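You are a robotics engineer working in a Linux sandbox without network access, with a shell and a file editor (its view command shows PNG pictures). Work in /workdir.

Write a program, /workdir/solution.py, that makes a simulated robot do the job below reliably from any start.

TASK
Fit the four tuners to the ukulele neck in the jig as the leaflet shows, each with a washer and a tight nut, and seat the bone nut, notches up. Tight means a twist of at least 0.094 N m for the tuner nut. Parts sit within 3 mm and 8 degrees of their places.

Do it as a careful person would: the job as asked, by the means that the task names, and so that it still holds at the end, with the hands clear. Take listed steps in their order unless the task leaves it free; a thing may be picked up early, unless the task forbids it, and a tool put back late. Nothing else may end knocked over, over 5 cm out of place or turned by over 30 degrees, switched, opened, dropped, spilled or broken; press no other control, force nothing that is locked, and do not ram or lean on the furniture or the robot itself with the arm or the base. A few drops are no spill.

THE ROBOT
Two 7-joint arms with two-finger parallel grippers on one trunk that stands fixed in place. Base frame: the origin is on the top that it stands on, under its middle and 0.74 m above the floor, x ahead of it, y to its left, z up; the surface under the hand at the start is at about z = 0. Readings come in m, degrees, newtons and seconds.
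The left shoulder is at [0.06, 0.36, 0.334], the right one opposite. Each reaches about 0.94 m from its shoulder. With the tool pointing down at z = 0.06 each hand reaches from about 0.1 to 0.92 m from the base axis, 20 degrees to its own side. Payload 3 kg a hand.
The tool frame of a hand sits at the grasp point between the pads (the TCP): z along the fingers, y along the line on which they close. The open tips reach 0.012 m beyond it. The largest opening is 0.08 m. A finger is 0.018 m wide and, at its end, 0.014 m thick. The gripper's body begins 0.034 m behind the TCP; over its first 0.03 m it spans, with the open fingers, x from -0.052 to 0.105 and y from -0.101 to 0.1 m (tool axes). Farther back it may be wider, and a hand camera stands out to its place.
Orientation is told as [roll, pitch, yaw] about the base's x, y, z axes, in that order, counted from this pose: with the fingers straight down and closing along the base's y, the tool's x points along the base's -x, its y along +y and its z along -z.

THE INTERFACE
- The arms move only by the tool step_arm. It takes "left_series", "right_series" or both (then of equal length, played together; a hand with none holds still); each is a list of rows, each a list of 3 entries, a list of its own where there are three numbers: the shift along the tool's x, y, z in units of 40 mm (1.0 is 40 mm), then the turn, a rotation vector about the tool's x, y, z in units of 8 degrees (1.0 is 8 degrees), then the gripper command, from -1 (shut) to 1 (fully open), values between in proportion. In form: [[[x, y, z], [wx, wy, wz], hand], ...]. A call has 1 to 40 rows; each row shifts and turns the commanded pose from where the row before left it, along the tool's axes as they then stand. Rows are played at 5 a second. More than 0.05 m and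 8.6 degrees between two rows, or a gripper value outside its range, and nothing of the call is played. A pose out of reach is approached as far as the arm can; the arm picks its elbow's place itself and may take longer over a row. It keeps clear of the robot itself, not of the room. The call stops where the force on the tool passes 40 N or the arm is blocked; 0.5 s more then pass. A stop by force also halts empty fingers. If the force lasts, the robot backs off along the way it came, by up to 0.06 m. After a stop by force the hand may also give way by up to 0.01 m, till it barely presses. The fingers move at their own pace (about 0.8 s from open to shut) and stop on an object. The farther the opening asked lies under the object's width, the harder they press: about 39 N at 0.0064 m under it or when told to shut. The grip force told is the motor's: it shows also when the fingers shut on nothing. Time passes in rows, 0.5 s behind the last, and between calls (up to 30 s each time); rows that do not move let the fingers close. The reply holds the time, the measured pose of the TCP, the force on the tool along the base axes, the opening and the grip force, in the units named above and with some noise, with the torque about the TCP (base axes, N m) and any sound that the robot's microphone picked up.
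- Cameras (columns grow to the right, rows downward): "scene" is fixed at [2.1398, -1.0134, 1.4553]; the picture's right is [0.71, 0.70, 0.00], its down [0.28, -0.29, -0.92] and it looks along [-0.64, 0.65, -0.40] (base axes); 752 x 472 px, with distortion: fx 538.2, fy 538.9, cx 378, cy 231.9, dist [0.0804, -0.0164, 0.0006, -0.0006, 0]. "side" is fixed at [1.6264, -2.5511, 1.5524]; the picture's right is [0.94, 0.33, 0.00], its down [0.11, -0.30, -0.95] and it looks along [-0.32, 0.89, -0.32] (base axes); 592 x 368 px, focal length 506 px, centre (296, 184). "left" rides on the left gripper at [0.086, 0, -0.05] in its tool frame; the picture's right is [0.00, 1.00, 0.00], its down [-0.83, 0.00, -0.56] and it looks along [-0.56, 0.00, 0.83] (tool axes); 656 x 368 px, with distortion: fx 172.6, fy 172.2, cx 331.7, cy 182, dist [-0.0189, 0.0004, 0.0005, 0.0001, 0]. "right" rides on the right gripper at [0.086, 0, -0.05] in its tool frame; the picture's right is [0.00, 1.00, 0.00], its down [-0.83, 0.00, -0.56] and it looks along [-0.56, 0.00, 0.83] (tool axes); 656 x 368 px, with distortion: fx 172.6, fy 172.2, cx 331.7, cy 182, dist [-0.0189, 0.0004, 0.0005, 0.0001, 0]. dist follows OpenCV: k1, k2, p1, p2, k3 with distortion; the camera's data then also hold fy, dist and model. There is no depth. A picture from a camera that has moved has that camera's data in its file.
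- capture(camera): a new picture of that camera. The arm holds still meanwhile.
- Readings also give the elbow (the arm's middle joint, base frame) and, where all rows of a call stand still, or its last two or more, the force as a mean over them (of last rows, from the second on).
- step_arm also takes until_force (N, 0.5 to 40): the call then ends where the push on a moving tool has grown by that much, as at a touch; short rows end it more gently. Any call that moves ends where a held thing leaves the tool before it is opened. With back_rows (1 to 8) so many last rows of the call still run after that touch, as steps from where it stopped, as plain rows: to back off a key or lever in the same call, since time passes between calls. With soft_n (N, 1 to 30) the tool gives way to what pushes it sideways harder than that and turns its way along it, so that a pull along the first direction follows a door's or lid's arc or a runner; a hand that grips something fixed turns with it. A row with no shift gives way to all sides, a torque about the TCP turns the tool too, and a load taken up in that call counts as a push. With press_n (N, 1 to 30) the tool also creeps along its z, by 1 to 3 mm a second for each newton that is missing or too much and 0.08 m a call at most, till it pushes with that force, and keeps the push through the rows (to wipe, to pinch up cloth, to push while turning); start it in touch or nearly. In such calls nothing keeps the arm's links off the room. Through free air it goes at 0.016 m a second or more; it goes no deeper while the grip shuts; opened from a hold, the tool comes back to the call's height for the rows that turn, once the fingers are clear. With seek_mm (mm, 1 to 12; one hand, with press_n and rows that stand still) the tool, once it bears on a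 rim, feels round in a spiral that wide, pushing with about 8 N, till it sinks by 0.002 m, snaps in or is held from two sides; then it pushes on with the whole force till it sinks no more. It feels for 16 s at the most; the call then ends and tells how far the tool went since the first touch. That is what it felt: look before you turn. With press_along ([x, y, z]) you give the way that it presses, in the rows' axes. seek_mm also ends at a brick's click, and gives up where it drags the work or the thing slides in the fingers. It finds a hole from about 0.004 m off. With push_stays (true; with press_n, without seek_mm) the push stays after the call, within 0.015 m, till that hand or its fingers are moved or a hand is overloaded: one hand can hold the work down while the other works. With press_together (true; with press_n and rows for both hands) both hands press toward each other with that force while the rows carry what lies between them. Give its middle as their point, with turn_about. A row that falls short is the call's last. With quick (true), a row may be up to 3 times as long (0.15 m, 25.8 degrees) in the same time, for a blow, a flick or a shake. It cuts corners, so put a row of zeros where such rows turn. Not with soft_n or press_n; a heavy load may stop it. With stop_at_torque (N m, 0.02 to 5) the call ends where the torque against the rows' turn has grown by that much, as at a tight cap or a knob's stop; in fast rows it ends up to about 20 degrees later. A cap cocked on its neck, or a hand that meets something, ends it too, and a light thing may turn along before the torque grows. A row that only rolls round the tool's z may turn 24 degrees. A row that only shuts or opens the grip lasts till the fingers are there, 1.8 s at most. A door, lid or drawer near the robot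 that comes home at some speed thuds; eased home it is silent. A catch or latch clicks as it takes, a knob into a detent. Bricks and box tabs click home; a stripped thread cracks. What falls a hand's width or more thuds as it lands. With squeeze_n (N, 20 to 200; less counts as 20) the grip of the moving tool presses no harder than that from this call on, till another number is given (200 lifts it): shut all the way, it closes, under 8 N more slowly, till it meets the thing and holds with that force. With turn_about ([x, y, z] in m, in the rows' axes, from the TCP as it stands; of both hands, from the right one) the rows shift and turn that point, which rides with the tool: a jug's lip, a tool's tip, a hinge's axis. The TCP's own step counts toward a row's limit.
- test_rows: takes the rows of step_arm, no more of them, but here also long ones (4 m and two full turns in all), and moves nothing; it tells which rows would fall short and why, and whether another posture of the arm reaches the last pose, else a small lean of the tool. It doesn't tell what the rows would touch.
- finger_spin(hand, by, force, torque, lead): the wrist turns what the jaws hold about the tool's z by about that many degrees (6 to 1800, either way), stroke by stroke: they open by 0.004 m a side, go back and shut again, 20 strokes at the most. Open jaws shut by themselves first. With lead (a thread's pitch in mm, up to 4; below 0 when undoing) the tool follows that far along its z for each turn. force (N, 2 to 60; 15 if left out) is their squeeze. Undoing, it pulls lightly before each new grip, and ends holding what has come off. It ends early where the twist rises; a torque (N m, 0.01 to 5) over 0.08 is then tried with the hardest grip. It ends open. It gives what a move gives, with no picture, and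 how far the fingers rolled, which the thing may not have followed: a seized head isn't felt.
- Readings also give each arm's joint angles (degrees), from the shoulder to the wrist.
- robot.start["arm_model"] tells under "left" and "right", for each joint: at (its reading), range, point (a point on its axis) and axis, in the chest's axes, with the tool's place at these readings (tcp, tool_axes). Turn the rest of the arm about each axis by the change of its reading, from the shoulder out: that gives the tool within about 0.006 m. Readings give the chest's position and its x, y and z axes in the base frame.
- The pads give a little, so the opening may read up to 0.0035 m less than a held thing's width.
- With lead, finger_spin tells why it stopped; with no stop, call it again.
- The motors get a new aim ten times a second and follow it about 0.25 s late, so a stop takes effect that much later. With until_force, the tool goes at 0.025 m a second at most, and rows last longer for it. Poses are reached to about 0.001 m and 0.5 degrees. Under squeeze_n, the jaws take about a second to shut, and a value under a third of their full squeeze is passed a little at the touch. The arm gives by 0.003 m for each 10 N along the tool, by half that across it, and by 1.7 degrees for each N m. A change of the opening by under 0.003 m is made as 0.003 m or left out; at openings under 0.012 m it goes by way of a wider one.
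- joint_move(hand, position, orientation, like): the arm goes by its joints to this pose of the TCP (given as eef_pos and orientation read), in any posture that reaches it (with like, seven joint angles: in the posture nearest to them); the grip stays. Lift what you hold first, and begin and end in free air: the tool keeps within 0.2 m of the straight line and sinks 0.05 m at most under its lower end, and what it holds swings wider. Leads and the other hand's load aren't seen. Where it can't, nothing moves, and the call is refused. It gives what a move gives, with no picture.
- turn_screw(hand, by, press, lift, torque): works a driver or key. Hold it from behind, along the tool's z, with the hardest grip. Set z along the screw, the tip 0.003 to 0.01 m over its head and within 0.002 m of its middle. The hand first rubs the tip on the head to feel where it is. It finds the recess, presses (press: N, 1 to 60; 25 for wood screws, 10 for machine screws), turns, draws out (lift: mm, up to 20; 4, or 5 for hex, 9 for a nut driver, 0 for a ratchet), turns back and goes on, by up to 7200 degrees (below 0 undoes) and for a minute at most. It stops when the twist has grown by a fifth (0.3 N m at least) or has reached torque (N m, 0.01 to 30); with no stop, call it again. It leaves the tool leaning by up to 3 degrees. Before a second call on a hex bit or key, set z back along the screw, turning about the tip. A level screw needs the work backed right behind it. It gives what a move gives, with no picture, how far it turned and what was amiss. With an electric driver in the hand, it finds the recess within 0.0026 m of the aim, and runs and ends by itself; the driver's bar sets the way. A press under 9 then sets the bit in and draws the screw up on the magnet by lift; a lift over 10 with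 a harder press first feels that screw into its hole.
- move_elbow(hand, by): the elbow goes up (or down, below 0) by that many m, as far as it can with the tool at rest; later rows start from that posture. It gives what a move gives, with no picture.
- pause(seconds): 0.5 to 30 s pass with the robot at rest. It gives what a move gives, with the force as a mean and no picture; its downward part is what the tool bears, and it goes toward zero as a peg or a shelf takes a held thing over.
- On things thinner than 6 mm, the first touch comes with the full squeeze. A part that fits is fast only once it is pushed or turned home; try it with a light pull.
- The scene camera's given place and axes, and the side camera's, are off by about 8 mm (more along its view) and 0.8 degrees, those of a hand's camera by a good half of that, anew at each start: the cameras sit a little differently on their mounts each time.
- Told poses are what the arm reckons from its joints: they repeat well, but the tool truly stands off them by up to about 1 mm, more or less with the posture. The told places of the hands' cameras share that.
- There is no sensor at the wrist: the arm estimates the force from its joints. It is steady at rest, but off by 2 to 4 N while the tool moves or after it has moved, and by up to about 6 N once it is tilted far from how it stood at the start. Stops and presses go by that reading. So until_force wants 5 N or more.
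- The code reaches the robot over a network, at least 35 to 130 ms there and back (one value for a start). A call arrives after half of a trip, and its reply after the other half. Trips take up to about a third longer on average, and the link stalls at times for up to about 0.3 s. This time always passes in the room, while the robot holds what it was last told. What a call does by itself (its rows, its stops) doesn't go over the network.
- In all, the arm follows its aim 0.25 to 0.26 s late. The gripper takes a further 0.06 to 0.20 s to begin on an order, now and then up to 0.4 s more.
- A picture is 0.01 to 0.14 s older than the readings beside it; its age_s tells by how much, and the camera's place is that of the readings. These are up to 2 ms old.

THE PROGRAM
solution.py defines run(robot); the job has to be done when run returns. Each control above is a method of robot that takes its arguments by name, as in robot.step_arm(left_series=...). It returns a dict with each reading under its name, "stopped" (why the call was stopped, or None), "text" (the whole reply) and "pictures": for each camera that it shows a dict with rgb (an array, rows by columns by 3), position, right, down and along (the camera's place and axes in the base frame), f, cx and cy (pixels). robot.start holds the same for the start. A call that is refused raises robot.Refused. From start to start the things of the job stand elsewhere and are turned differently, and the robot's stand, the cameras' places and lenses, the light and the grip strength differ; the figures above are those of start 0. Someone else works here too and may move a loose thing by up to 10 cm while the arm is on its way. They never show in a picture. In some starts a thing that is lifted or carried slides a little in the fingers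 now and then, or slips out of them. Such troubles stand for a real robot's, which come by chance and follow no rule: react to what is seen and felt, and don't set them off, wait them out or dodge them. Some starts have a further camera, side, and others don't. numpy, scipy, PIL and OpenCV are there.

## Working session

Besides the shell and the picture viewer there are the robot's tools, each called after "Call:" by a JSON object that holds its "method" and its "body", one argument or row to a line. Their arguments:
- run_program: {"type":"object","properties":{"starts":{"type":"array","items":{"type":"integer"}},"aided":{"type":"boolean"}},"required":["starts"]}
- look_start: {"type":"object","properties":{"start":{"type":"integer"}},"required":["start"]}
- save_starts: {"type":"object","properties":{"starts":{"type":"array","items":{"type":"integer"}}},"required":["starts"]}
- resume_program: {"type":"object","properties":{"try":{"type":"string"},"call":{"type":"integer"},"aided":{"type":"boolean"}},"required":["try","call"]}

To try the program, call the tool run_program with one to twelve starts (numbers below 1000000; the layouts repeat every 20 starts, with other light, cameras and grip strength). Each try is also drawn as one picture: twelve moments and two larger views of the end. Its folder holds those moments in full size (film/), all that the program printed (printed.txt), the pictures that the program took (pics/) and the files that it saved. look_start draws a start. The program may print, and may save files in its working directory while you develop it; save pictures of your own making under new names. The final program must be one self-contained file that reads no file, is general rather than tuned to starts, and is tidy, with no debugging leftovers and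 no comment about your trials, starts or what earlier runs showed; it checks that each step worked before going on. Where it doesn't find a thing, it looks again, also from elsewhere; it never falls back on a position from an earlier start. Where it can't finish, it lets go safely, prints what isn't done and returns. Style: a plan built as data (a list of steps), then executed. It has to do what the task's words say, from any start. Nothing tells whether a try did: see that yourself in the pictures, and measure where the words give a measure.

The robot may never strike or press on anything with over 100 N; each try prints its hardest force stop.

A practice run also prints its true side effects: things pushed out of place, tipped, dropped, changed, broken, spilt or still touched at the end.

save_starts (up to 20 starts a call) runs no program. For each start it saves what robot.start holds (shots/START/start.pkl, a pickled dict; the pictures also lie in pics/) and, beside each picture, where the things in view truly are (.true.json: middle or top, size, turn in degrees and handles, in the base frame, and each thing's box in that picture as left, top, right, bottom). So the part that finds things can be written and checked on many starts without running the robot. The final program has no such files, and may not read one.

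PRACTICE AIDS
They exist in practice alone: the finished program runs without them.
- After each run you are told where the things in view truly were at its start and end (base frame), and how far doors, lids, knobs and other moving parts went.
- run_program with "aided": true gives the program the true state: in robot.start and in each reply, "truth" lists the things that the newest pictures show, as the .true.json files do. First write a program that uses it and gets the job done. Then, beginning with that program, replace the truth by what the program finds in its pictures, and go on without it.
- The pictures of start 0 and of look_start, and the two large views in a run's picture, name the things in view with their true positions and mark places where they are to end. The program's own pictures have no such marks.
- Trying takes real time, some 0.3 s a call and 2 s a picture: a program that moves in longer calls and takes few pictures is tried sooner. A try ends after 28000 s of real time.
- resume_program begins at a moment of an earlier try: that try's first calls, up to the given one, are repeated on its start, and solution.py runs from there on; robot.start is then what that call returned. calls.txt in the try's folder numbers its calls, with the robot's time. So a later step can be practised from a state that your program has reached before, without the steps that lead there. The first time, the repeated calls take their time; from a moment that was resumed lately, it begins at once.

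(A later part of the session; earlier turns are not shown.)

```bash
cd /workdir; mkdir -p v; python3 -c "
import pickle,cv2,numpy as np
ims=[]
for s in [0,1,2,3]:
    d=pickle.load(open(f'shots/{s}/start.pkl','rb'))
    im=d['pictures']['scene']['rgb']
    ims.append(im)
cv2.imwrite('v/a.png',np.vstack([np.hstack(ims[:2]),np.hstack(ims[2:])])[:,:,::-1])
im=ims[0][240:440,120:400]
cv2.imwrite('v/b.png',cv2.resize(im,None,fx=5,fy=5,interpolation=cv2.INTER_CUBIC)[:,:,::-1])
"
python3 - <<'E'
import json,glob,pickle
for s in range(20):
    th={}
    for f in glob.glob(f'/workdir/shots/{s}/pics/*.true.json'):
        for t in json.load(open(f))['things']:
            th[(t['name'],tuple(t['centre']))]=t
    d=pickle.load(open(f'/workdir/shots/{s}/start.pkl','rb'))
    print('---',s,d['left_eef_pos'],d['right_eef_pos'],d['chest position'],list(d['pictures']))
    for k in sorted(th):
        t=th[k]; print('  ',t['name'],t['centre'],t['size'],t['yaw'],t['tilt'],t['foot_top_z'])
E
```

```text
--- 0 [0.5576, 0.3026, 0.342] [0.5455, -0.2112, 0.2837] [-0.0001, -0.0, 0.334] ['scene', 'right', 'left', 'side']
   brass tuner washer [0.375, 0.218, 0.019] [0.017, 0.017, 0.002] 90.0 0 [0.018, 0.02]
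   brass tuner washer [0.375, 0.264, 0.019] [0.017, 0.017, 0.002] 90.0 0 [0.018, 0.02]
   maple neck jig [0.375, -0.04, 0.033] [0.42, 0.12, 0.046] 90.0 0 [0.01, 0.056]
   tuner nut [0.39, 0.262, 0.013] [0.013, 0.015, 0.006] -144.0 0 [0.01, 0.016]
   tuner nut [0.449, 0.212, 0.013] [0.013, 0.015, 0.006] 171.0 0 [0.01, 0.016]
   tuner nut [0.574, 0.317, 0.013] [0.013, 0.015, 0.006] 43.0 0 [0.01, 0.016]
   tuner nut [0.587, 0.224, 0.013] [0.013, 0.015, 0.006] 150.0 0 [0.01, 0.016]
   ukulele board [0.445, -0.04, 0.024] [0.72, 0.32, 0.048] 90.0 0 [0.0, 0.048]
   ukulele neck [0.54, -0.038, 0.038] [0.417, 0.066, 0.057] 90.0 0 [0.01, 0.067]
   ukulele tuner [0.327, -0.306, 0.032] [0.024, 0.046, 0.043] 10.0 0 [0.01, 0.053]
   ukulele tuner [0.374, -0.408, 0.027] [0.024, 0.046, 0.043] 167.0 15 [0.0, 0.054]
   ukulele tuner [0.532, -0.384, 0.032] [0.024, 0.046, 0.043] -155.0 0 [0.01, 0.053]
   ukulele tuner [0.54, -0.286, 0.032] [0.024, 0.046, 0.043] -97.0 0 [0.01, 0.053]
   white bone nut [0.462, 0.306, 0.015] [0.005, 0.036, 0.01] 114.0 0 [0.01, 0.02]
--- 1 [0.463, 0.4867, 0.2958] [0.6584, -0.0266, 0.263] [0.0001, -0.0001, 0.334] ['scene', 'right', 'left', 'side']
   brass tuner washer [0.379, 0.368, 0.019] [0.017, 0.017, 0.002] 90.0 0 [0.018, 0.02]
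   brass tuner washer [0.379, 0.414, 0.019] [0.017, 0.017, 0.002] 90.0 0 [0.018, 0.02]
   brass tuner washer [0.425, 0.368, 0.019] [0.017, 0.017, 0.002] 90.0 0 [0.018, 0.02]
   brass tuner washer [0.425, 0.414, 0.019] [0.017, 0.017, 0.002] 90.0 0 [0.018, 0.02]
   maple neck jig [0.425, 0.11, 0.033] [0.42, 0.12, 0.046] 90.0 0 [0.01, 0.056]
   tuner nut [0.447, 0.432, 0.013] [0.013, 0.015, 0.006] -110.0 0 [0.01, 0.016]
   tuner nut [0.557, 0.425, 0.013] [0.013, 0.015, 0.006] 172.0 0 [0.01, 0.016]
   tuner nut [0.577, 0.501, 0.003] [0.013, 0.015, 0.006] 18.0 0 [0.0, 0.006]
   tuner nut [0.637, 0.447, 0.013] [0.013, 0.015, 0.006] 27.0 0 [0.01, 0.016]
   ukulele board [0.495, 0.11, 0.024] [0.72, 0.32, 0.048] 90.0 0 [0.0, 0.048]
   ukulele neck [0.61, 0.012, 0.035] [0.417, 0.066, 0.057] -96.0 10 [-0.027, 0.098]
   ukulele tuner [0.33, -0.15, 0.032] [0.024, 0.046, 0.043] 108.0 0 [0.01, 0.053]
   ukulele tuner [0.474, -0.295, 0.022] [0.024, 0.046, 0.043] 32.0 0 [0.0, 0.043]
   ukulele tuner [0.499, -0.192, 0.032] [0.024, 0.046, 0.043] -84.0 0 [0.01, 0.053]
   ukulele tuner [0.562, -0.237, 0.032] [0.024, 0.046, 0.043] 65.0 0 [0.01, 0.053]
   white bone nut [0.541, 0.465, 0.015] [0.005, 0.036, 0.01] 145.0 0 [0.01, 0.02]
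--- 2 [0.5487, 0.3465, 0.3458] [0.5186, -0.1257, 0.3147] [0.0002, 0.0001, 0.334] ['scene', 'right', 'left', 'side']
   brass tuner washer [0.379, 0.268, 0.019] [0.017, 0.017, 0.002] 90.0 0 [0.018, 0.02]
   brass tuner washer [0.379, 0.314, 0.019] [0.017, 0.017, 0.002] 90.0 0 [0.018, 0.02]
   brass tuner washer [0.425, 0.268, 0.019] [0.017, 0.017, 0.002] 90.0 0 [0.018, 0.02]
   brass tuner washer [0.425, 0.314, 0.019] [0.017, 0.017, 0.002] 90.0 0 [0.018, 0.02]
   maple neck jig [0.425, 0.01, 0.033] [0.42, 0.12, 0.046] 90.0 0 [0.01, 0.056]
   tuner nut [0.324, 0.329, 0.003] [0.013, 0.015, 0.006] -85.0 0 [0.0, 0.006]
   tuner nut [0.411, 0.402, 0.003] [0.013, 0.015, 0.006] 47.0 0 [0.0, 0.006]
   tuner nut [0.438, 0.333, 0.013] [0.013, 0.015, 0.006] 110.0 0 [0.01, 0.016]
   tuner nut [0.615, 0.366, 0.013] [0.013, 0.015, 0.006] -132.0 0 [0.01, 0.016]
   ukulele board [0.495, 0.01, 0.024] [0.72, 0.32, 0.048] 90.0 0 [0.0, 0.048]
   ukulele neck [0.59, 0.012, 0.038] [0.417, 0.066, 0.057] 90.0 0 [0.01, 0.067]
   ukulele tuner [0.312, -0.352, 0.025] [0.024, 0.046, 0.043] -72.0 18 [-0.003, 0.054]
   ukulele tuner [0.315, -0.267, 0.026] [0.024, 0.046, 0.043] -58.0 20 [-0.004, 0.055]
   ukulele tuner [0.488, -0.266, 0.032] [0.024, 0.046, 0.043] -85.0 0 [0.01, 0.053]
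   ukulele tuner [0.493, -0.391, 0.011] [0.024, 0.046, 0.043] -35.0 90 [-0.003, 0.025]
   white bone nut [0.606, 0.26, 0.015] [0.005, 0.036, 0.01] -130.0 0 [0.01, 0.02]
--- 3 [0.5877, 0.2903, 0.2781] [0.6283, -0.2709, 0.272] [-0.0, -0.0001, 0.334] ['scene', 'right', 'left', 'side']
   brass tuner washer [0.425, 0.218, 0.019] [0.017, 0.017, 0.002] 90.0 0 [0.018, 0.02]
   brass tuner washer [0.425, 0.264, 0.019] [0.017, 0.017, 0.002] 90.0 0 [0.018, 0.02]
   maple neck jig [0.425, -0.04, 0.033] [0.42, 0.12, 0.046] 90.0 0 [0.01, 0.056]
   tuner nut [0.615, 0.221, 0.013] [0.013, 0.015, 0.006] 11.0 0 [0.01, 0.016]
   tuner nut [0.619, 0.258, 0.013] [0.013, 0.015, 0.006] 58.0 0 [0.01, 0.016]
   ukulele board [0.495, -0.04, 0.024] [0.72, 0.32, 0.048] 90.0 0 [0.0, 0.048]
   ukulele neck [0.59, -0.038, 0.038] [0.417, 0.066, 0.057] 90.0 0 [0.01, 0.067]
   ukulele tuner [0.327, -0.39, 0.027] [0.024, 0.046, 0.043] 42.0 15 [0.0, 0.053]
   ukulele tuner [0.453, -0.375, 0.032] [0.024, 0.046, 0.043] 174.0 0 [0.01, 0.053]
   ukulele tuner [0.509, -0.365, 0.032] [0.024, 0.046, 0.043] 82.0 0 [0.01, 0.053]
   ukulele tuner [0.583, -0.31, 0.032] [0.024, 0.046, 0.043] -36.0 0 [0.01, 0.053]
   white bone nut [0.486, 0.326, 0.005] [0.005, 0.036, 0.01] 90.0 0 [0.0, 0.01]
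--- 4 [0.5648, 0.2138, 0.3561] [0.592, -0.2391, 0.2921] [0.0001, 0.0001, 0.3338] ['scene', 'right', 'left', 'side']
   brass tuner washer [0.375, 0.218, 0.019] [0.017, 0.017, 0.002] 90.0 0 [0.018, 0.02]
   brass tuner washer [0.375, 0.264, 0.019] [0.017, 0.017, 0.002] 90.0 0 [0.018, 0.02]
   maple neck jig [0.375, -0.04, 0.033] [0.42, 0.12, 0.046] 90.0 0 [0.01, 0.056]
   tuner nut [0.492, 0.236, 0.013] [0.013, 0.015, 0.006] -26.0 0 [0.01, 0.016]
   ukulele board [0.445, -0.04, 0.024] [0.72, 0.32, 0.048] 90.0 0 [0.0, 0.048]
   ukulele neck [0.514, -0.081, 0.038] [0.417, 0.066, 0.057] 83.0 0 [0.01, 0.067]
   ukulele tuner [0.29, -0.362, 0.032] [0.024, 0.046, 0.043] 158.0 0 [0.01, 0.053]
   ukulele tuner [0.379, -0.423, 0.025] [0.024, 0.046, 0.043] 153.0 18 [-0.003, 0.054]
   ukulele tuner [0.382, -0.333, 0.032] [0.024, 0.046, 0.043] 141.0 0 [0.01, 0.053]
   ukulele tuner [0.441, -0.446, 0.022] [0.024, 0.046, 0.043] 108.0 0 [0.0, 0.043]
   white bone nut [0.455, 0.324, 0.013] [0.005, 0.036, 0.01] -150.0 33 [0.0, 0.026]
--- 5 [0.5098, 0.2224, 0.3612] [0.4915, -0.2674, 0.2534] [-0.0002, 0.0001, 0.3341] ['scene', 'right', 'left', 'side']
   brass tuner washer [0.379, 0.168, 0.019] [0.017, 0.017, 0.002] 90.0 0 [0.018, 0.02]
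   brass tuner washer [0.379, 0.214, 0.019] [0.017, 0.017, 0.002] 90.0 0 [0.018, 0.02]
   brass tuner washer [0.425, 0.168, 0.019] [0.017, 0.017, 0.002] 90.0 0 [0.018, 0.02]
   brass tuner washer [0.425, 0.214, 0.019] [0.017, 0.017, 0.002] 90.0 0 [0.018, 0.02]
   maple neck jig [0.425, -0.09, 0.033] [0.42, 0.12, 0.046] 90.0 0 [0.01, 0.056]
   tuner nut [0.314, 0.214, 0.003] [0.013, 0.015, 0.006] 2.0 0 [0.0, 0.006]
   tuner nut [0.45, 0.255, 0.013] [0.013, 0.015, 0.006] -135.0 0 [0.01, 0.016]
   tuner nut [0.483, 0.162, 0.013] [0.013, 0.015, 0.006] 154.0 0 [0.01, 0.016]
   tuner nut [0.529, 0.262, 0.013] [0.013, 0.015, 0.006] -48.0 0 [0.01, 0.016]
   ukulele board [0.495, -0.09, 0.024] [0.72, 0.32, 0.048] 90.0 0 [0.0, 0.048]
   ukulele neck [0.633, -0.074, 0.023] [0.417, 0.066, 0.057] 96.0 6 [-0.028, 0.073]
   ukulele tuner [0.325, -0.391, 0.028] [0.024, 0.046, 0.043] 128.0 29 [-0.002, 0.058]
   ukulele tuner [0.396, -0.479, 0.022] [0.024, 0.046, 0.043] 64.0 0 [0.0, 0.043]
   ukulele tuner [0.528, -0.471, 0.026] [0.024, 0.046, 0.043] -40.0 18 [-0.002, 0.054]
   ukulele tuner [0.578, -0.387, 0.032] [0.024, 0.046, 0.043] -71.0 0 [0.01, 0.053]
   white bone nut [0.411, 0.305, 0.005] [0.005, 0.036, 0.01] -135.0 0 [0.0, 0.01]
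--- 6 [0.4803, 0.4688, 0.3607] [0.5631, -0.1101, 0.3177] [-0.0001, -0.0, 0.3339] ['scene', 'right', 'left', 'side']
   brass tuner washer [0.329, 0.318, 0.019] [0.017, 0.017, 0.002] 90.0 0 [0.018, 0.02]
   brass tuner washer [0.329, 0.364, 0.019] [0.017, 0.017, 0.002] 90.0 0 [0.018, 0.02]
   brass tuner washer [0.375, 0.318, 0.019] [0.017, 0.017, 0.002] 90.0 0 [0.018, 0.02]
   brass tuner washer [0.375, 0.364, 0.019] [0.017, 0.017, 0.002] 90.0 0 [0.018, 0.02]
   maple neck jig [0.375, 0.06, 0.033] [0.42, 0.12, 0.046] 90.0 0 [0.01, 0.056]
   tuner nut [0.337, 0.455, 0.003] [0.013, 0.015, 0.006] 89.0 0 [0.0, 0.006]
   tuner nut [0.369, 0.455, 0.003] [0.013, 0.015, 0.006] -3.0 0 [0.0, 0.006]
   tuner nut [0.554, 0.318, 0.013] [0.013, 0.015, 0.006] 57.0 0 [0.01, 0.016]
   tuner nut [0.602, 0.45, 0.003] [0.013, 0.015, 0.006] -179.0 0 [0.0, 0.006]
   ukulele board [0.445, 0.06, 0.024] [0.72, 0.32, 0.048] 90.0 0 [0.0, 0.048]
   ukulele neck [0.54, 0.062, 0.038] [0.417, 0.066, 0.057] 90.0 0 [0.01, 0.067]
   ukulele tuner [0.329, -0.285, 0.032] [0.024, 0.046, 0.043] 58.0 0 [0.01, 0.053]
   ukulele tuner [0.47, -0.203, 0.032] [0.024, 0.046, 0.043] -107.0 0 [0.01, 0.053]
   ukulele tuner [0.477, -0.344, 0.022] [0.024, 0.046, 0.043] -162.0 0 [0.0, 0.043]
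   ukulele tuner [0.558, -0.226, 0.032] [0.024, 0.046, 0.043] 129.0 0 [0.01, 0.053]
   white bone nut [0.492, 0.386, 0.015] [0.005, 0.036, 0.01] 23.0 0 [0.01, 0.02]
--- 7 [0.6062, 0.3365, 0.3181] [0.532, -0.1343, 0.3603] [0.0002, 0.0002, 0.334] ['scene', 'right', 'left', 'side']
   brass tuner washer [0.379, 0.268, 0.019] [0.017, 0.017, 0.002] 90.0 0 [0.018, 0.02]
   brass tuner washer [0.379, 0.314, 0.019] [0.017, 0.017, 0.002] 90.0 0 [0.018, 0.02]
   brass tuner washer [0.425, 0.268, 0.019] [0.017, 0.017, 0.002] 90.0 0 [0.018, 0.02]
   brass tuner washer [0.425, 0.314, 0.019] [0.017, 0.017, 0.002] 90.0 0 [0.018, 0.02]
   maple neck jig [0.425, 0.01, 0.033] [0.42, 0.12, 0.046] 90.0 0 [0.01, 0.056]
   tuner nut [0.324, 0.376, 0.003] [0.013, 0.015, 0.006] -51.0 0 [0.0, 0.006]
   tuner nut [0.325, 0.279, 0.003] [0.013, 0.015, 0.006] 138.0 0 [0.0, 0.006]
   tuner nut [0.406, 0.354, 0.013] [0.013, 0.015, 0.006] -65.0 0 [0.01, 0.016]
   tuner nut [0.505, 0.342, 0.013] [0.013, 0.015, 0.006] -178.0 0 [0.01, 0.016]
   ukulele board [0.495, 0.01, 0.024] [0.72, 0.32, 0.048] 90.0 0 [0.0, 0.048]
   ukulele neck [0.608, 0.048, 0.023] [0.417, 0.066, 0.057] 108.0 6 [-0.028, 0.073]
   ukulele tuner [0.332, -0.34, 0.032] [0.024, 0.046, 0.043] -82.0 0 [0.01, 0.053]
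   ukulele tuner [0.352, -0.239, 0.032] [0.024, 0.046, 0.043] 42.0 0 [0.01, 0.053]
   ukulele tuner [0.427, -0.367, 0.026] [0.024, 0.046, 0.043] 140.0 25 [-0.004, 0.056]
   ukulele tuner [0.567, -0.347, 0.032] [0.024, 0.046, 0.043] 8.0 0 [0.01, 0.053]
   white bone nut [0.365, 0.354, 0.015] [0.005, 0.036, 0.01] -31.0 0 [0.01, 0.02]
--- 8 [0.6144, 0.3006, 0.3455] [0.5764, -0.2508, 0.2655] [-0.0, 0.0001, 0.334] ['scene', 'right', 'left', 'side']
   maple neck jig [0.375, -0.04, 0.033] [0.42, 0.12, 0.046] 90.0 0 [0.01, 0.056]
   tuner nut [0.447, 0.249, 0.013] [0.013, 0.015, 0.006] -174.0 0 [0.01, 0.016]
   tuner nut [0.517, 0.272, 0.013] [0.013, 0.015, 0.006] 179.0 0 [0.01, 0.016]
   tuner nut [0.583, 0.319, 0.013] [0.013, 0.015, 0.006] 40.0 0 [0.01, 0.016]
   ukulele board [0.445, -0.04, 0.024] [0.72, 0.32, 0.048] 90.0 0 [0.0, 0.048]
   ukulele neck [0.54, -0.038, 0.038] [0.417, 0.066, 0.057] 90.0 0 [0.01, 0.067]
   ukulele tuner [0.243, -0.321, 0.012] [0.024, 0.046, 0.043] -129.0 90 [0.0, 0.024]
   ukulele tuner [0.402, -0.426, 0.022] [0.024, 0.046, 0.043] -51.0 0 [0.0, 0.043]
   ukulele tuner [0.404, -0.294, 0.032] [0.024, 0.046, 0.043] 75.0 0 [0.01, 0.053]
   ukulele tuner [0.51, -0.319, 0.032] [0.024, 0.046, 0.043] -32.0 0 [0.01, 0.053]
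--- 9 [0.5844, 0.331, 0.2531] [0.5401, -0.2433, 0.3604] [0.0001, -0.0, 0.3339] ['scene', 'right', 'left', 'side']
   brass tuner washer [0.379, 0.218, 0.019] [0.017, 0.017, 0.002] 90.0 0 [0.018, 0.02]
   brass tuner washer [0.379, 0.264, 0.019] [0.017, 0.017, 0.002] 90.0 0 [0.018, 0.02]
   brass tuner washer [0.425, 0.218, 0.019] [0.017, 0.017, 0.002] 90.0 0 [0.018, 0.02]
   brass tuner washer [0.425, 0.264, 0.019] [0.017, 0.017, 0.002] 90.0 0 [0.018, 0.02]
   maple neck jig [0.425, -0.04, 0.033] [0.42, 0.12, 0.046] 90.0 0 [0.01, 0.056]
   tuner nut [0.382, 0.353, 0.003] [0.013, 0.015, 0.006] 38.0 0 [0.0, 0.006]
   tuner nut [0.413, 0.271, 0.013] [0.013, 0.015, 0.006] 148.0 0 [0.01, 0.016]
   tuner nut [0.464, 0.302, 0.013] [0.013, 0.015, 0.006] 50.0 0 [0.01, 0.016]
   tuner nut [0.631, 0.312, 0.013] [0.013, 0.015, 0.006] -111.0 0 [0.01, 0.016]
   ukulele board [0.495, -0.04, 0.024] [0.72, 0.32, 0.048] 90.0 0 [0.0, 0.048]
   ukulele neck [0.59, -0.038, 0.038] [0.417, 0.066, 0.057] 90.0 0 [0.01, 0.067]
   ukulele tuner [0.375, -0.45, 0.022] [0.024, 0.046, 0.043] -86.0 0 [0.0, 0.043]
   ukulele tuner [0.497, -0.444, 0.012] [0.024, 0.046, 0.043] -59.0 90 [0.0, 0.024]
   ukulele tuner [0.5, -0.28, 0.032] [0.024, 0.046, 0.043] 79.0 0 [0.01, 0.053]
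   ukulele tuner [0.603, -0.347, 0.032] [0.024, 0.046, 0.043] 127.0 0 [0.01, 0.053]
   white bone nut [0.608, 0.204, 0.015] [0.005, 0.036, 0.01] 167.0 0 [0.01, 0.02]
--- 10 [0.5663, 0.2558, 0.326] [0.605, -0.1989, 0.288] [0.0001, -0.0002, 0.3341] ['scene', 'right', 'left', 'side']
   brass tuner washer [0.375, 0.218, 0.019] [0.017, 0.017, 0.002] 90.0 0 [0.018, 0.02]
   brass tuner washer [0.375, 0.264, 0.019] [0.017, 0.017, 0.002] 90.0 0 [0.018, 0.02]
   maple neck jig [0.375, -0.04, 0.033] [0.42, 0.12, 0.046] 90.0 0 [0.01, 0.056]
   tuner nut [0.375, 0.237, 0.013] [0.013, 0.015, 0.006] 125.0 0 [0.01, 0.016]
   tuner nut [0.444, 0.335, 0.003] [0.013, 0.015, 0.006] -96.0 0 [0.0, 0.006]
   tuner nut [0.513, 0.235, 0.013] [0.013, 0.015, 0.006] 174.0 0 [0.01, 0.016]
   ukulele board [0.445, -0.04, 0.024] [0.72, 0.32, 0.048] 90.0 0 [0.0, 0.048]
   ukulele neck [0.54, -0.038, 0.038] [0.417, 0.066, 0.057] 90.0 0 [0.01, 0.067]
   ukulele tuner [0.277, -0.334, 0.027] [0.024, 0.046, 0.043] 43.0 15 [0.0, 0.054]
   ukulele tuner [0.366, -0.347, 0.032] [0.024, 0.046, 0.043] 9.0 0 [0.01, 0.053]
   ukulele tuner [0.491, -0.286, 0.032] [0.024, 0.046, 0.043] -22.0 0 [0.01, 0.053]
   ukulele tuner [0.502, -0.375, 0.032] [0.024, 0.046, 0.043] -102.0 0 [0.01, 0.053]
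   white bone nut [0.507, 0.353, 0.005] [0.005, 0.036, 0.01] -49.0 0 [0.0, 0.01]
--- 11 [0.5153, 0.363, 0.3159] [0.5877, -0.1812, 0.3326] [-0.0, -0.0, 0.334] ['scene', 'right', 'left', 'side']
   brass tuner washer [0.329, 0.268, 0.019] [0.017, 0.017, 0.002] 90.0 0 [0.018, 0.02]
   brass tuner washer [0.329, 0.314, 0.019] [0.017, 0.017, 0.002] 90.0 0 [0.018, 0.02]
   brass tuner washer [0.375, 0.268, 0.019] [0.017, 0.017, 0.002] 90.0 0 [0.018, 0.02]
   brass tuner washer [0.375, 0.314, 0.019] [0.017, 0.017, 0.002] 90.0 0 [0.018, 0.02]
   maple neck jig [0.375, 0.01, 0.033] [0.42, 0.12, 0.046] 90.0 0 [0.01, 0.056]
   tuner nut [0.362, 0.379, 0.003] [0.013, 0.015, 0.006] 146.0 0 [0.0, 0.006]
   tuner nut [0.489, 0.376, 0.007] [0.013, 0.015, 0.006] 164.0 55 [-0.003, 0.017]
   tuner nut [0.579, 0.297, 0.013] [0.013, 0.015, 0.006] 81.0 0 [0.01, 0.016]
   tuner nut [0.587, 0.341, 0.013] [0.013, 0.015, 0.006] 126.0 0 [0.01, 0.016]
   ukulele board [0.445, 0.01, 0.024] [0.72, 0.32, 0.048] 90.0 0 [0.0, 0.048]
   ukulele neck [0.54, 0.012, 0.038] [0.417, 0.066, 0.057] 90.0 0 [0.01, 0.067]
   ukulele tuner [0.348, -0.395, 0.022] [0.024, 0.046, 0.043] -51.0 0 [0.0, 0.043]
   ukulele tuner [0.414, -0.236, 0.032] [0.024, 0.046, 0.043] 2.0 0 [0.01, 0.053]
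   ukulele tuner [0.458, -0.299, 0.032] [0.024, 0.046, 0.043] -109.0 0 [0.01, 0.053]
   ukulele tuner [0.46, -0.372, 0.025] [0.024, 0.046, 0.043] -39.0 10 [0.0, 0.05]
   white bone nut [0.414, 0.341, 0.015] [0.005, 0.036, 0.01] 180.0 0 [0.01, 0.02]
--- 12 [0.5172, 0.4286, 0.2862] [0.5081, -0.1228, 0.3218] [0.0, 0.0001, 0.3339] ['scene', 'right', 'left', 'side']
   brass tuner washer [0.329, 0.318, 0.019] [0.017, 0.017, 0.002] 90.0 0 [0.018, 0.02]
   brass tuner washer [0.329, 0.364, 0.019] [0.017, 0.017, 0.002] 90.0 0 [0.018, 0.02]
   brass tuner washer [0.375, 0.318, 0.019] [0.017, 0.017, 0.002] 90.0 0 [0.018, 0.02]
   brass tuner washer [0.375, 0.364, 0.019] [0.017, 0.017, 0.002] 90.0 0 [0.018, 0.02]
   maple neck jig [0.375, 0.06, 0.033] [0.42, 0.12, 0.046] 90.0 0 [0.01, 0.056]
   tuner nut [0.355, 0.43, 0.003] [0.013, 0.015, 0.006] -119.0 0 [0.0, 0.006]
   tuner nut [0.427, 0.428, 0.003] [0.013, 0.015, 0.006] 164.0 0 [0.0, 0.006]
   tuner nut [0.447, 0.316, 0.013] [0.013, 0.015, 0.006] -161.0 0 [0.01, 0.016]
   tuner nut [0.594, 0.319, 0.013] [0.013, 0.015, 0.006] 85.0 0 [0.01, 0.016]
   ukulele board [0.445, 0.06, 0.024] [0.72, 0.32, 0.048] 90.0 0 [0.0, 0.048]
   ukulele leaflet [0.17, 0.06, 0.133] [0.42, 0.193, 0.265] 90.0 0 [0.0, 0.265]
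   ukulele neck [0.573, -0.033, 0.038] [0.417, 0.066, 0.057] 91.0 6 [0.002, 0.074]
   ukulele tuner [0.334, -0.201, 0.032] [0.024, 0.046, 0.043] -127.0 0 [0.01, 0.053]
   ukulele tuner [0.374, -0.317, 0.026] [0.024, 0.046, 0.043] 145.0 24 [-0.004, 0.056]
   ukulele tuner [0.441, -0.311, 0.026] [0.024, 0.046, 0.043] 112.0 13 [0.0, 0.052]
   ukulele tuner [0.513, -0.331, 0.022] [0.024, 0.046, 0.043] 112.0 0 [0.0, 0.043]
--- 13 [0.6107, 0.3301, 0.3003] [0.5277, -0.1925, 0.3611] [0.0001, 0.0001, 0.3339] ['scene', 'right', 'left', 'side']
   brass tuner washer [0.379, 0.218, 0.019] [0.017, 0.017, 0.002] 90.0 0 [0.018, 0.02]
   brass tuner washer [0.379, 0.264, 0.019] [0.017, 0.017, 0.002] 90.0 0 [0.018, 0.02]
   brass tuner washer [0.425, 0.218, 0.019] [0.017, 0.017, 0.002] 90.0 0 [0.018, 0.02]
   brass tuner washer [0.425, 0.264, 0.019] [0.017, 0.017, 0.002] 90.0 0 [0.018, 0.02]
   maple neck jig [0.425, -0.04, 0.033] [0.42, 0.12, 0.046] 90.0 0 [0.01, 0.056]
   tuner nut [0.322, 0.235, 0.003] [0.013, 0.015, 0.006] 131.0 0 [0.0, 0.006]
   tuner nut [0.349, 0.283, 0.013] [0.013, 0.015, 0.006] 160.0 0 [0.01, 0.016]
   tuner nut [0.605, 0.331, 0.003] [0.013, 0.015, 0.006] 149.0 0 [0.0, 0.006]
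   tuner nut [0.647, 0.256, 0.013] [0.013, 0.015, 0.006] -26.0 0 [0.01, 0.016]
   ukulele board [0.495, -0.04, 0.024] [0.72, 0.32, 0.048] 90.0 0 [0.0, 0.048]
   ukulele neck [0.59, -0.038, 0.038] [0.417, 0.066, 0.057] 90.0 0 [0.01, 0.067]
   ukulele tuner [0.451, -0.336, 0.032] [0.024, 0.046, 0.043] -73.0 0 [0.01, 0.053]
   ukulele tuner [0.507, -0.425, 0.025] [0.024, 0.046, 0.043] 158.0 17 [-0.003, 0.053]
   ukulele tuner [0.56, -0.351, 0.032] [0.024, 0.046, 0.043] -3.0 0 [0.01, 0.053]
   ukulele tuner [0.625, -0.275, 0.032] [0.024, 0.046, 0.043] 93.0 0 [0.01, 0.053]
   white bone nut [0.485, 0.322, 0.014] [0.005, 0.036, 0.01] -4.0 34 [0.0, 0.028]
--- 14 [0.5277, 0.246, 0.2792] [0.6576, -0.1278, 0.3298] [0.0001, 0.0, 0.3338] ['scene', 'right', 'left', 'side']
   brass tuner washer [0.379, 0.268, 0.019] [0.017, 0.017, 0.002] 90.0 0 [0.018, 0.02]
   brass tuner washer [0.379, 0.314, 0.019] [0.017, 0.017, 0.002] 90.0 0 [0.018, 0.02]
   brass tuner washer [0.425, 0.268, 0.019] [0.017, 0.017, 0.002] 90.0 0 [0.018, 0.02]
   brass tuner washer [0.425, 0.314, 0.019] [0.017, 0.017, 0.002] 90.0 0 [0.018, 0.02]
   maple neck jig [0.425, 0.01, 0.033] [0.42, 0.12, 0.046] 90.0 0 [0.01, 0.056]
   tuner nut [0.496, 0.379, 0.003] [0.013, 0.015, 0.006] -171.0 0 [0.0, 0.006]
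   tuner nut [0.595, 0.368, 0.013] [0.013, 0.015, 0.006] 123.0 0 [0.01, 0.016]
   ukulele board [0.495, 0.01, 0.024] [0.72, 0.32, 0.048] 90.0 0 [0.0, 0.048]
   ukulele leaflet [0.215, 0.036, 0.133] [0.42, 0.193, 0.265] 88.0 0 [0.0, 0.265]
   ukulele neck [0.59, 0.012, 0.038] [0.417, 0.066, 0.057] 90.0 0 [0.01, 0.067]
   ukulele tuner [0.38, -0.328, 0.032] [0.024, 0.046, 0.043] 118.0 0 [0.01, 0.053]
   ukulele tuner [0.454, -0.235, 0.032] [0.024, 0.046, 0.043] -74.0 0 [0.01, 0.053]
   ukulele tuner [0.49, -0.39, 0.007] [0.024, 0.046, 0.043] 88.0 105 [-0.011, 0.026]
   ukulele tuner [0.564, -0.314, 0.032] [0.024, 0.046, 0.043] -116.0 0 [0.01, 0.053]
   white bone nut [0.583, 0.336, 0.015] [0.005, 0.036, 0.01] -87.0 0 [0.01, 0.02]
--- 15 [0.6113, 0.2526, 0.2542] [0.4986, -0.2542, 0.2742] [0.0001, 0.0001, 0.3339] ['scene', 'right', 'left', 'side']
   brass tuner washer [0.379, 0.218, 0.019] [0.017, 0.017, 0.002] 90.0 0 [0.018, 0.02]
   brass tuner washer [0.379, 0.264, 0.019] [0.017, 0.017, 0.002] 90.0 0 [0.018, 0.02]
   brass tuner washer [0.425, 0.218, 0.019] [0.017, 0.017, 0.002] 90.0 0 [0.018, 0.02]
   brass tuner washer [0.425, 0.264, 0.019] [0.017, 0.017, 0.002] 90.0 0 [0.018, 0.02]
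   maple neck jig [0.425, -0.04, 0.033] [0.42, 0.12, 0.046] 90.0 0 [0.01, 0.056]
   tuner nut [0.393, 0.23, 0.013] [0.013, 0.015, 0.006] -76.0 0 [0.01, 0.016]
   tuner nut [0.552, 0.286, 0.013] [0.013, 0.015, 0.006] 31.0 0 [0.01, 0.016]
   tuner nut [0.595, 0.307, 0.013] [0.013, 0.015, 0.006] 85.0 0 [0.01, 0.016]
   tuner nut [0.624, 0.301, 0.013] [0.013, 0.015, 0.006] -94.0 0 [0.01, 0.016]
   ukulele board [0.495, -0.04, 0.024] [0.72, 0.32, 0.048] 90.0 0 [0.0, 0.048]
   ukulele leaflet [0.217, -0.023, 0.133] [0.42, 0.193, 0.265] 90.0 0 [0.0, 0.265]
   ukulele neck [0.59, -0.038, 0.038] [0.417, 0.066, 0.057] 90.0 0 [0.01, 0.067]
   ukulele tuner [0.438, -0.447, 0.022] [0.024, 0.046, 0.043] 170.0 0 [0.0, 0.043]
   ukulele tuner [0.53, -0.361, 0.032] [0.024, 0.046, 0.043] 165.0 0 [0.01, 0.053]
   ukulele tuner [0.541, -0.305, 0.032] [0.024, 0.046, 0.043] 72.0 0 [0.01, 0.053]
   ukulele tuner [0.606, -0.311, 0.032] [0.024, 0.046, 0.043] -25.0 0 [0.01, 0.053]
--- 16 [0.5281, 0.3693, 0.3328] [0.5764, -0.1809, 0.2917] [-0.0001, 0.0002, 0.3341] ['scene', 'right', 'left', 'side']
   brass tuner washer [0.379, 0.268, 0.019] [0.017, 0.017, 0.002] 90.0 0 [0.018, 0.02]
   brass tuner washer [0.379, 0.314, 0.019] [0.017, 0.017, 0.002] 90.0 0 [0.018, 0.02]
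   brass tuner washer [0.425, 0.268, 0.019] [0.017, 0.017, 0.002] 90.0 0 [0.018, 0.02]
   brass tuner washer [0.425, 0.314, 0.019] [0.017, 0.017, 0.002] 90.0 0 [0.018, 0.02]
   maple neck jig [0.425, 0.01, 0.033] [0.42, 0.12, 0.046] 90.0 0 [0.01, 0.056]
   tuner nut [0.394, 0.301, 0.013] [0.013, 0.015, 0.006] -13.0 0 [0.01, 0.016]
   tuner nut [0.45, 0.295, 0.013] [0.013, 0.015, 0.006] 161.0 0 [0.01, 0.016]
   tuner nut [0.518, 0.335, 0.013] [0.013, 0.015, 0.006] 131.0 0 [0.01, 0.016]
   tuner nut [0.64, 0.258, 0.013] [0.013, 0.015, 0.006] -5.0 0 [0.01, 0.016]
   ukulele board [0.495, 0.01, 0.024] [0.72, 0.32, 0.048] 90.0 0 [0.0, 0.048]
   ukulele neck [0.572, -0.092, 0.04] [0.417, 0.066, 0.057] -91.0 5 [0.006, 0.074]
   ukulele tuner [0.347, -0.377, 0.022] [0.024, 0.046, 0.043] 148.0 0 [0.0, 0.043]
   ukulele tuner [0.4, -0.237, 0.032] [0.024, 0.046, 0.043] 119.0 0 [0.01, 0.053]
   ukulele tuner [0.468, -0.252, 0.032] [0.024, 0.046, 0.043] -12.0 0 [0.01, 0.053]
   ukulele tuner [0.478, -0.396, 0.012] [0.024, 0.046, 0.043] -110.0 90 [0.0, 0.024]
   white bone nut [0.623, 0.323, 0.015] [0.005, 0.036, 0.01] 2.0 0 [0.01, 0.02]
--- 17 [0.4303, 0.4673, 0.2725] [0.602, -0.0314, 0.2986] [-0.0, -0.0003, 0.334] ['scene', 'right', 'left', 'side']
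   brass tuner washer [0.379, 0.368, 0.019] [0.017, 0.017, 0.002] 90.0 0 [0.018, 0.02]
   brass tuner washer [0.379, 0.414, 0.019] [0.017, 0.017, 0.002] 90.0 0 [0.018, 0.02]
   brass tuner washer [0.425, 0.368, 0.019] [0.017, 0.017, 0.002] 90.0 0 [0.018, 0.02]
   brass tuner washer [0.425, 0.414, 0.019] [0.017, 0.017, 0.002] 90.0 0 [0.018, 0.02]
   maple neck jig [0.425, 0.11, 0.033] [0.42, 0.12, 0.046] 90.0 0 [0.01, 0.056]
   tuner nut [0.318, 0.437, 0.003] [0.013, 0.015, 0.006] -25.0 0 [0.0, 0.006]
   tuner nut [0.425, 0.426, 0.013] [0.013, 0.015, 0.006] -161.0 0 [0.01, 0.016]
   tuner nut [0.49, 0.376, 0.013] [0.013, 0.015, 0.006] -115.0 0 [0.01, 0.016]
   tuner nut [0.52, 0.484, 0.003] [0.013, 0.015, 0.006] -33.0 180 [0.0, 0.006]
   ukulele board [0.495, 0.11, 0.024] [0.72, 0.32, 0.048] 90.0 0 [0.0, 0.048]
   ukulele neck [0.605, 0.178, 0.038] [0.417, 0.066, 0.057] 92.0 0 [0.01, 0.067]
   ukulele tuner [0.338, -0.195, 0.032] [0.024, 0.046, 0.043] 165.0 0 [0.01, 0.053]
   ukulele tuner [0.36, -0.286, 0.012] [0.024, 0.046, 0.043] -65.0 90 [0.0, 0.024]
   ukulele tuner [0.445, -0.205, 0.032] [0.024, 0.046, 0.043] 154.0 0 [0.01, 0.053]
   ukulele tuner [0.575, -0.142, 0.032] [0.024, 0.046, 0.043] -169.0 0 [0.01, 0.053]
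   white bone nut [0.659, 0.472, 0.003] [0.005, 0.036, 0.01] 10.0 90 [0.0, 0.005]
--- 18 [0.5717, 0.261, 0.2931] [0.5582, -0.3152, 0.2989] [-0.0001, 0.0001, 0.3341] ['scene', 'right', 'left', 'side']
   maple neck jig [0.375, -0.04, 0.033] [0.42, 0.12, 0.046] 90.0 0 [0.01, 0.056]
   tuner nut [0.393, 0.311, 0.013] [0.013, 0.015, 0.006] 134.0 0 [0.01, 0.016]
   tuner nut [0.563, 0.285, 0.013] [0.013, 0.015, 0.006] -42.0 0 [0.01, 0.016]
   tuner nut [0.593, 0.233, 0.013] [0.013, 0.015, 0.006] 16.0 0 [0.01, 0.016]
   ukulele board [0.445, -0.04, 0.024] [0.72, 0.32, 0.048] 90.0 0 [0.0, 0.048]
   ukulele neck [0.54, -0.038, 0.038] [0.417, 0.066, 0.057] 90.0 0 [0.01, 0.067]
   ukulele tuner [0.298, -0.442, 0.022] [0.024, 0.046, 0.043] 93.0 0 [0.0, 0.043]
   ukulele tuner [0.461, -0.431, 0.022] [0.024, 0.046, 0.043] 131.0 0 [0.0, 0.043]
   ukulele tuner [0.516, -0.27, 0.032] [0.024, 0.046, 0.043] -89.0 0 [0.01, 0.053]
   ukulele tuner [0.547, -0.326, 0.032] [0.024, 0.046, 0.043] 57.0 0 [0.01, 0.053]
   white bone nut [0.495, 0.315, 0.015] [0.005, 0.036, 0.01] 52.0 0 [0.01, 0.02]
--- 19 [0.569, 0.3527, 0.3437] [0.5525, -0.2339, 0.2755] [-0.0001, -0.0, 0.3339] ['scene', 'right', 'left', 'side']
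   brass tuner washer [0.379, 0.268, 0.019] [0.017, 0.017, 0.002] 90.0 0 [0.018, 0.02]
   brass tuner washer [0.379, 0.314, 0.019] [0.017, 0.017, 0.002] 90.0 0 [0.018, 0.02]
   brass tuner washer [0.425, 0.268, 0.019] [0.017, 0.017, 0.002] 90.0 0 [0.018, 0.02]
   brass tuner washer [0.425, 0.314, 0.019] [0.017, 0.017, 0.002] 90.0 0 [0.018, 0.02]
   maple neck jig [0.425, 0.01, 0.033] [0.42, 0.12, 0.046] 90.0 0 [0.01, 0.056]
   tuner nut [0.424, 0.341, 0.013] [0.013, 0.015, 0.006] -112.0 0 [0.01, 0.016]
   tuner nut [0.457, 0.407, 0.003] [0.013, 0.015, 0.006] -110.0 0 [0.0, 0.006]
   tuner nut [0.599, 0.261, 0.013] [0.013, 0.015, 0.006] 59.0 0 [0.01, 0.016]
   tuner nut [0.633, 0.394, 0.003] [0.013, 0.015, 0.006] -154.0 0 [0.0, 0.006]
   ukulele board [0.495, 0.01, 0.024] [0.72, 0.32, 0.048] 90.0 0 [0.0, 0.048]
   ukulele neck [0.59, 0.012, 0.038] [0.417, 0.066, 0.057] 90.0 0 [0.01, 0.067]
   ukulele tuner [0.386, -0.341, 0.032] [0.024, 0.046, 0.043] -45.0 0 [0.01, 0.053]
   ukulele tuner [0.45, -0.401, 0.022] [0.024, 0.046, 0.043] 95.0 0 [0.0, 0.043]
   ukulele tuner [0.466, -0.29, 0.032] [0.024, 0.046, 0.043] 36.0 0 [0.01, 0.053]
   ukulele tuner [0.529, -0.268, 0.032] [0.024, 0.046, 0.043] 100.0 0 [0.01, 0.053]
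   white bone nut [0.638, 0.298, 0.015] [0.005, 0.036, 0.01] -46.0 0 [0.01, 0.02]
```

View /workdir/v/a.png

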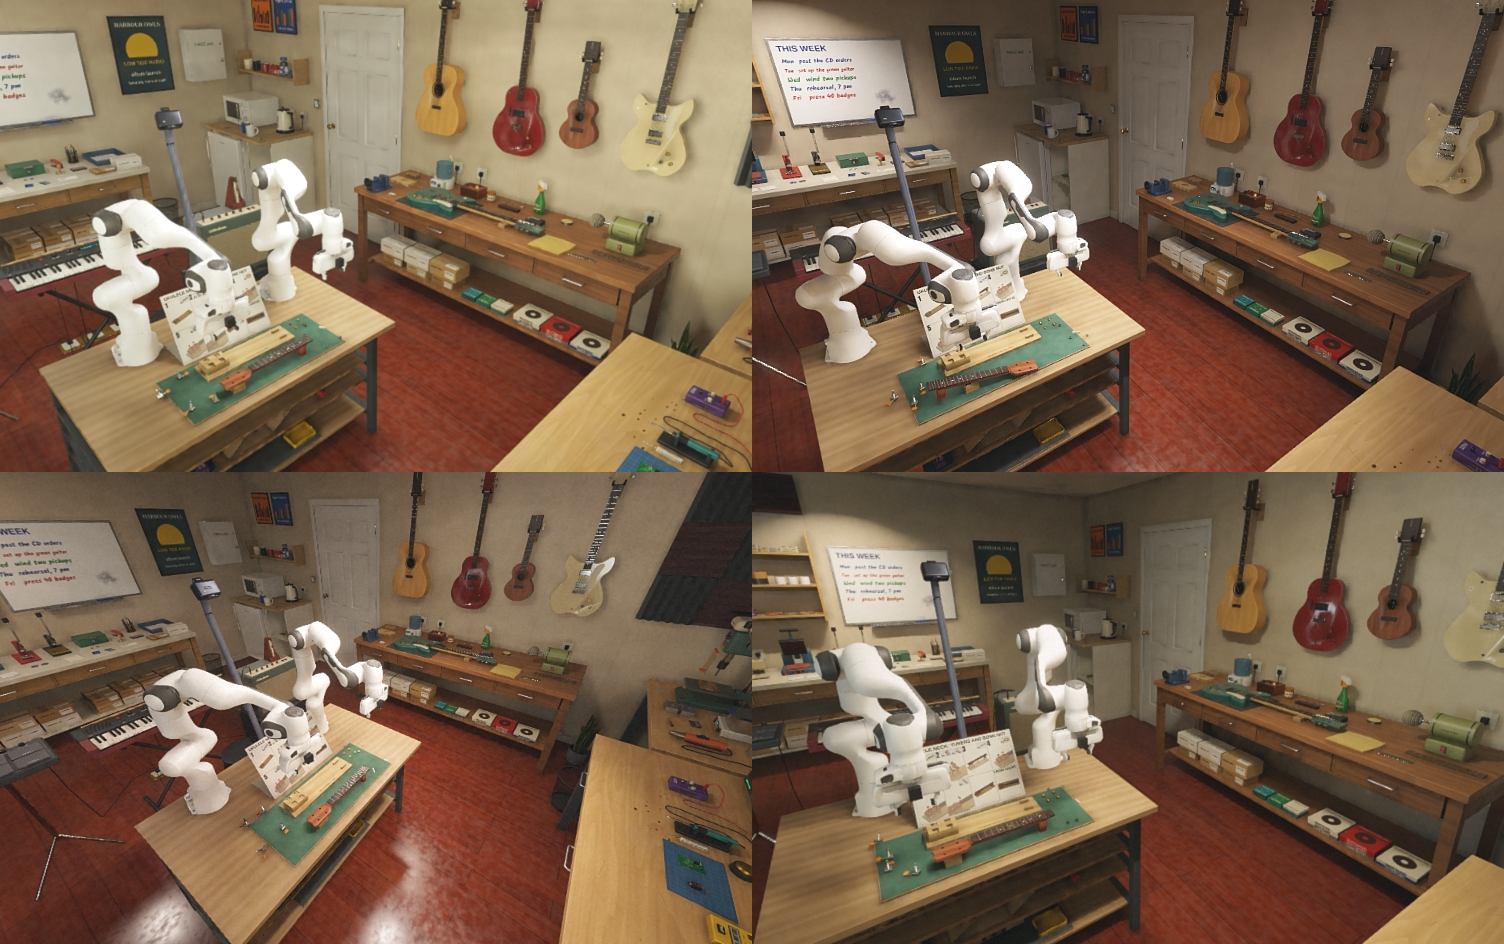

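View /workdir/v/b.png

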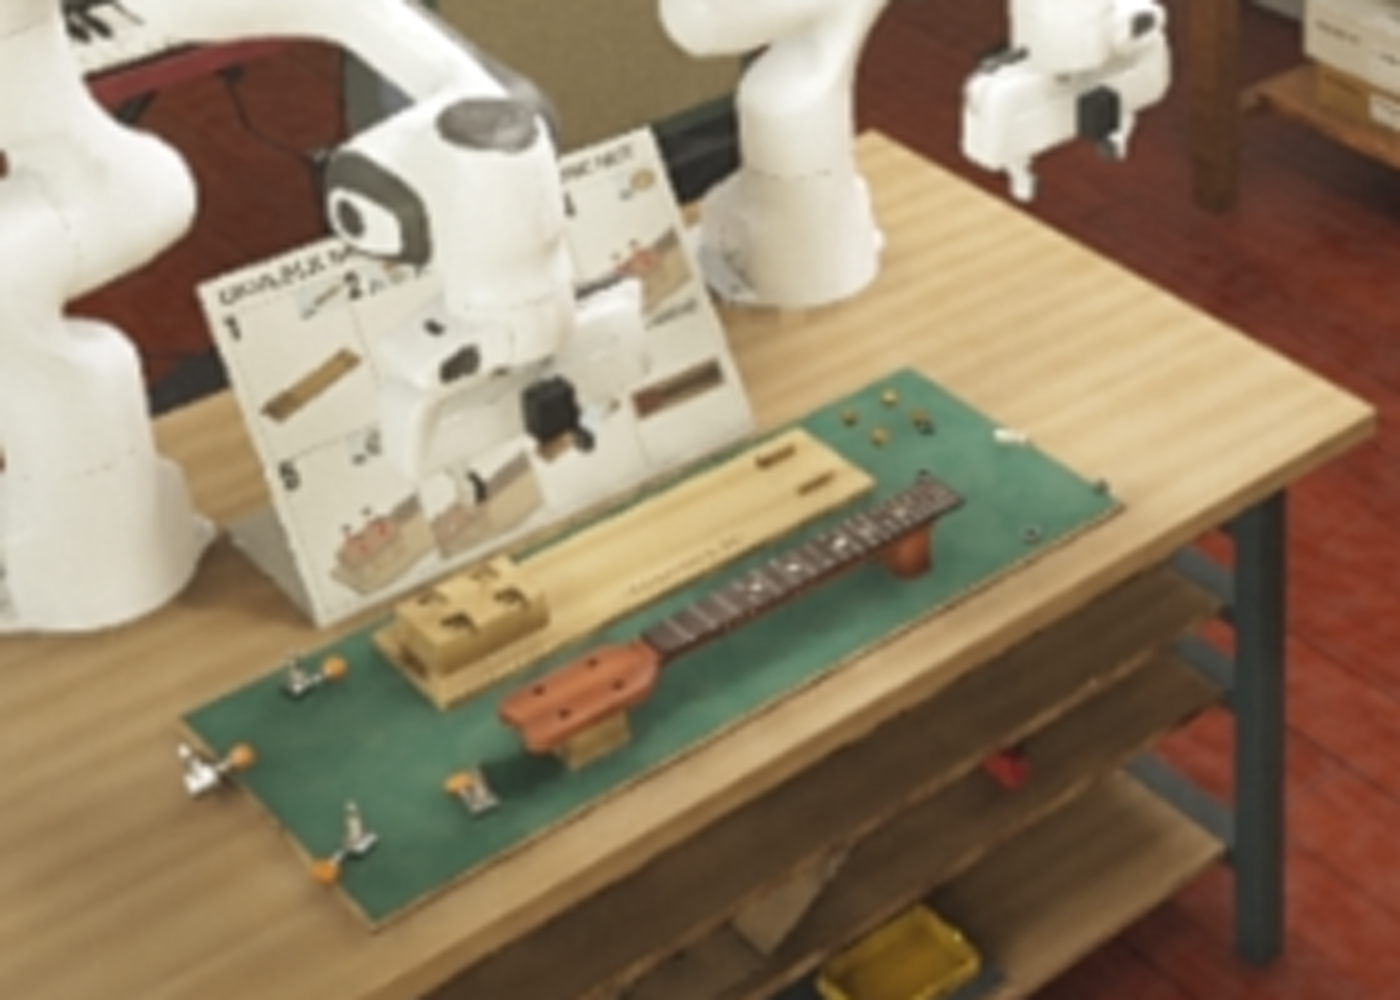

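```bash
cd /workdir; mkdir -p dev; cat > dev/base0.py <<'E'
import numpy as np, cv2, pickle
from scipy.spatial.transform import Rotation as Rot
R0=np.diag([-1.,1.,-1.])
def rpy2R(o): return Rot.from_euler('xyz',o,degrees=True).as_matrix()@R0
def R2rpy(R): return Rot.from_matrix(R@R0).as_euler('xyz',degrees=True)
class Bot:
    def __init__(s,robot):
        s.r=robot; s.last=robot.start; s.g={'left':1.,'right':1.}; s.n=0
    def pose(s,h): return np.array(s.last[h+'_eef_pos']),rpy2R(s.last[h+'_orientation'])
    def rows(s,h,p,R,g=None,step=0.04,turn=8,p0=None,Rs=None):
        if p0 is None: p0,Rs=s.pose(h)
        rv=Rot.from_matrix(Rs.T@R).as_rotvec()
        n=int(max(1,np.ceil(np.linalg.norm(p-p0)/step),np.ceil(np.degrees(np.linalg.norm(rv))/turn)))
        out=[];Rc=Rs
        for i in range(n):
            out.append([list(map(float,Rc.T@(p-p0)/n/0.04)),list(map(float,np.degrees(rv)/n/8)),float(s.g[h] if g is None else g)])
            Rc=Rc@Rot.from_rotvec(rv/n).as_matrix()
        return out
    def go(s,h,p,o,g=None,step=0.04,**k):
        if g is not None: s.g[h]=g
        R=rpy2R(o) if np.ndim(o)==1 else o
        rows=s.rows(h,np.array(p,float),R,step=step)
        for i in range(0,len(rows),40):
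            s.last=s.r.step_arm(**{h+'_series':rows[i:i+40]},**k)
        print('go',h,np.round(p,4),'->',s.last[h+'_eef_pos'],s.last[h+'_orientation'],s.last['stopped'],s.last[h+'_joint angles'],s.last['time_s'],list(s.last.get('pictures',{})))
        return s.last
    def cap(s,c,name):
        r=s.r.capture(camera=c); s.last=r
        pickle.dump(r,open(name+'.pkl','wb'))
        return r['pictures'][c]
E
cat dev/base0.py > solution.py; cat >> solution.py <<'E'
def run(robot):
    b=Bot(robot)
    print(robot.start.get('truth'))
    b.go('left',[0.5,0.45,0.35],[0,0,0])
    print(b.last['text'])
    b.go('right',[0.45,-0.15,0.30],[0,0,-90])
    b.go('right',[0.45,-0.15,0.30],[0,0,-175])
    for y in (-0.19,-0.09,0.0,0.08):
        b.go('right',[0.36,y,0.25],[0,20,-178])
        b.cap('right',f'leaf_{y}')
    b.cap('scene','sc')
E
```

```text
(no output)
```

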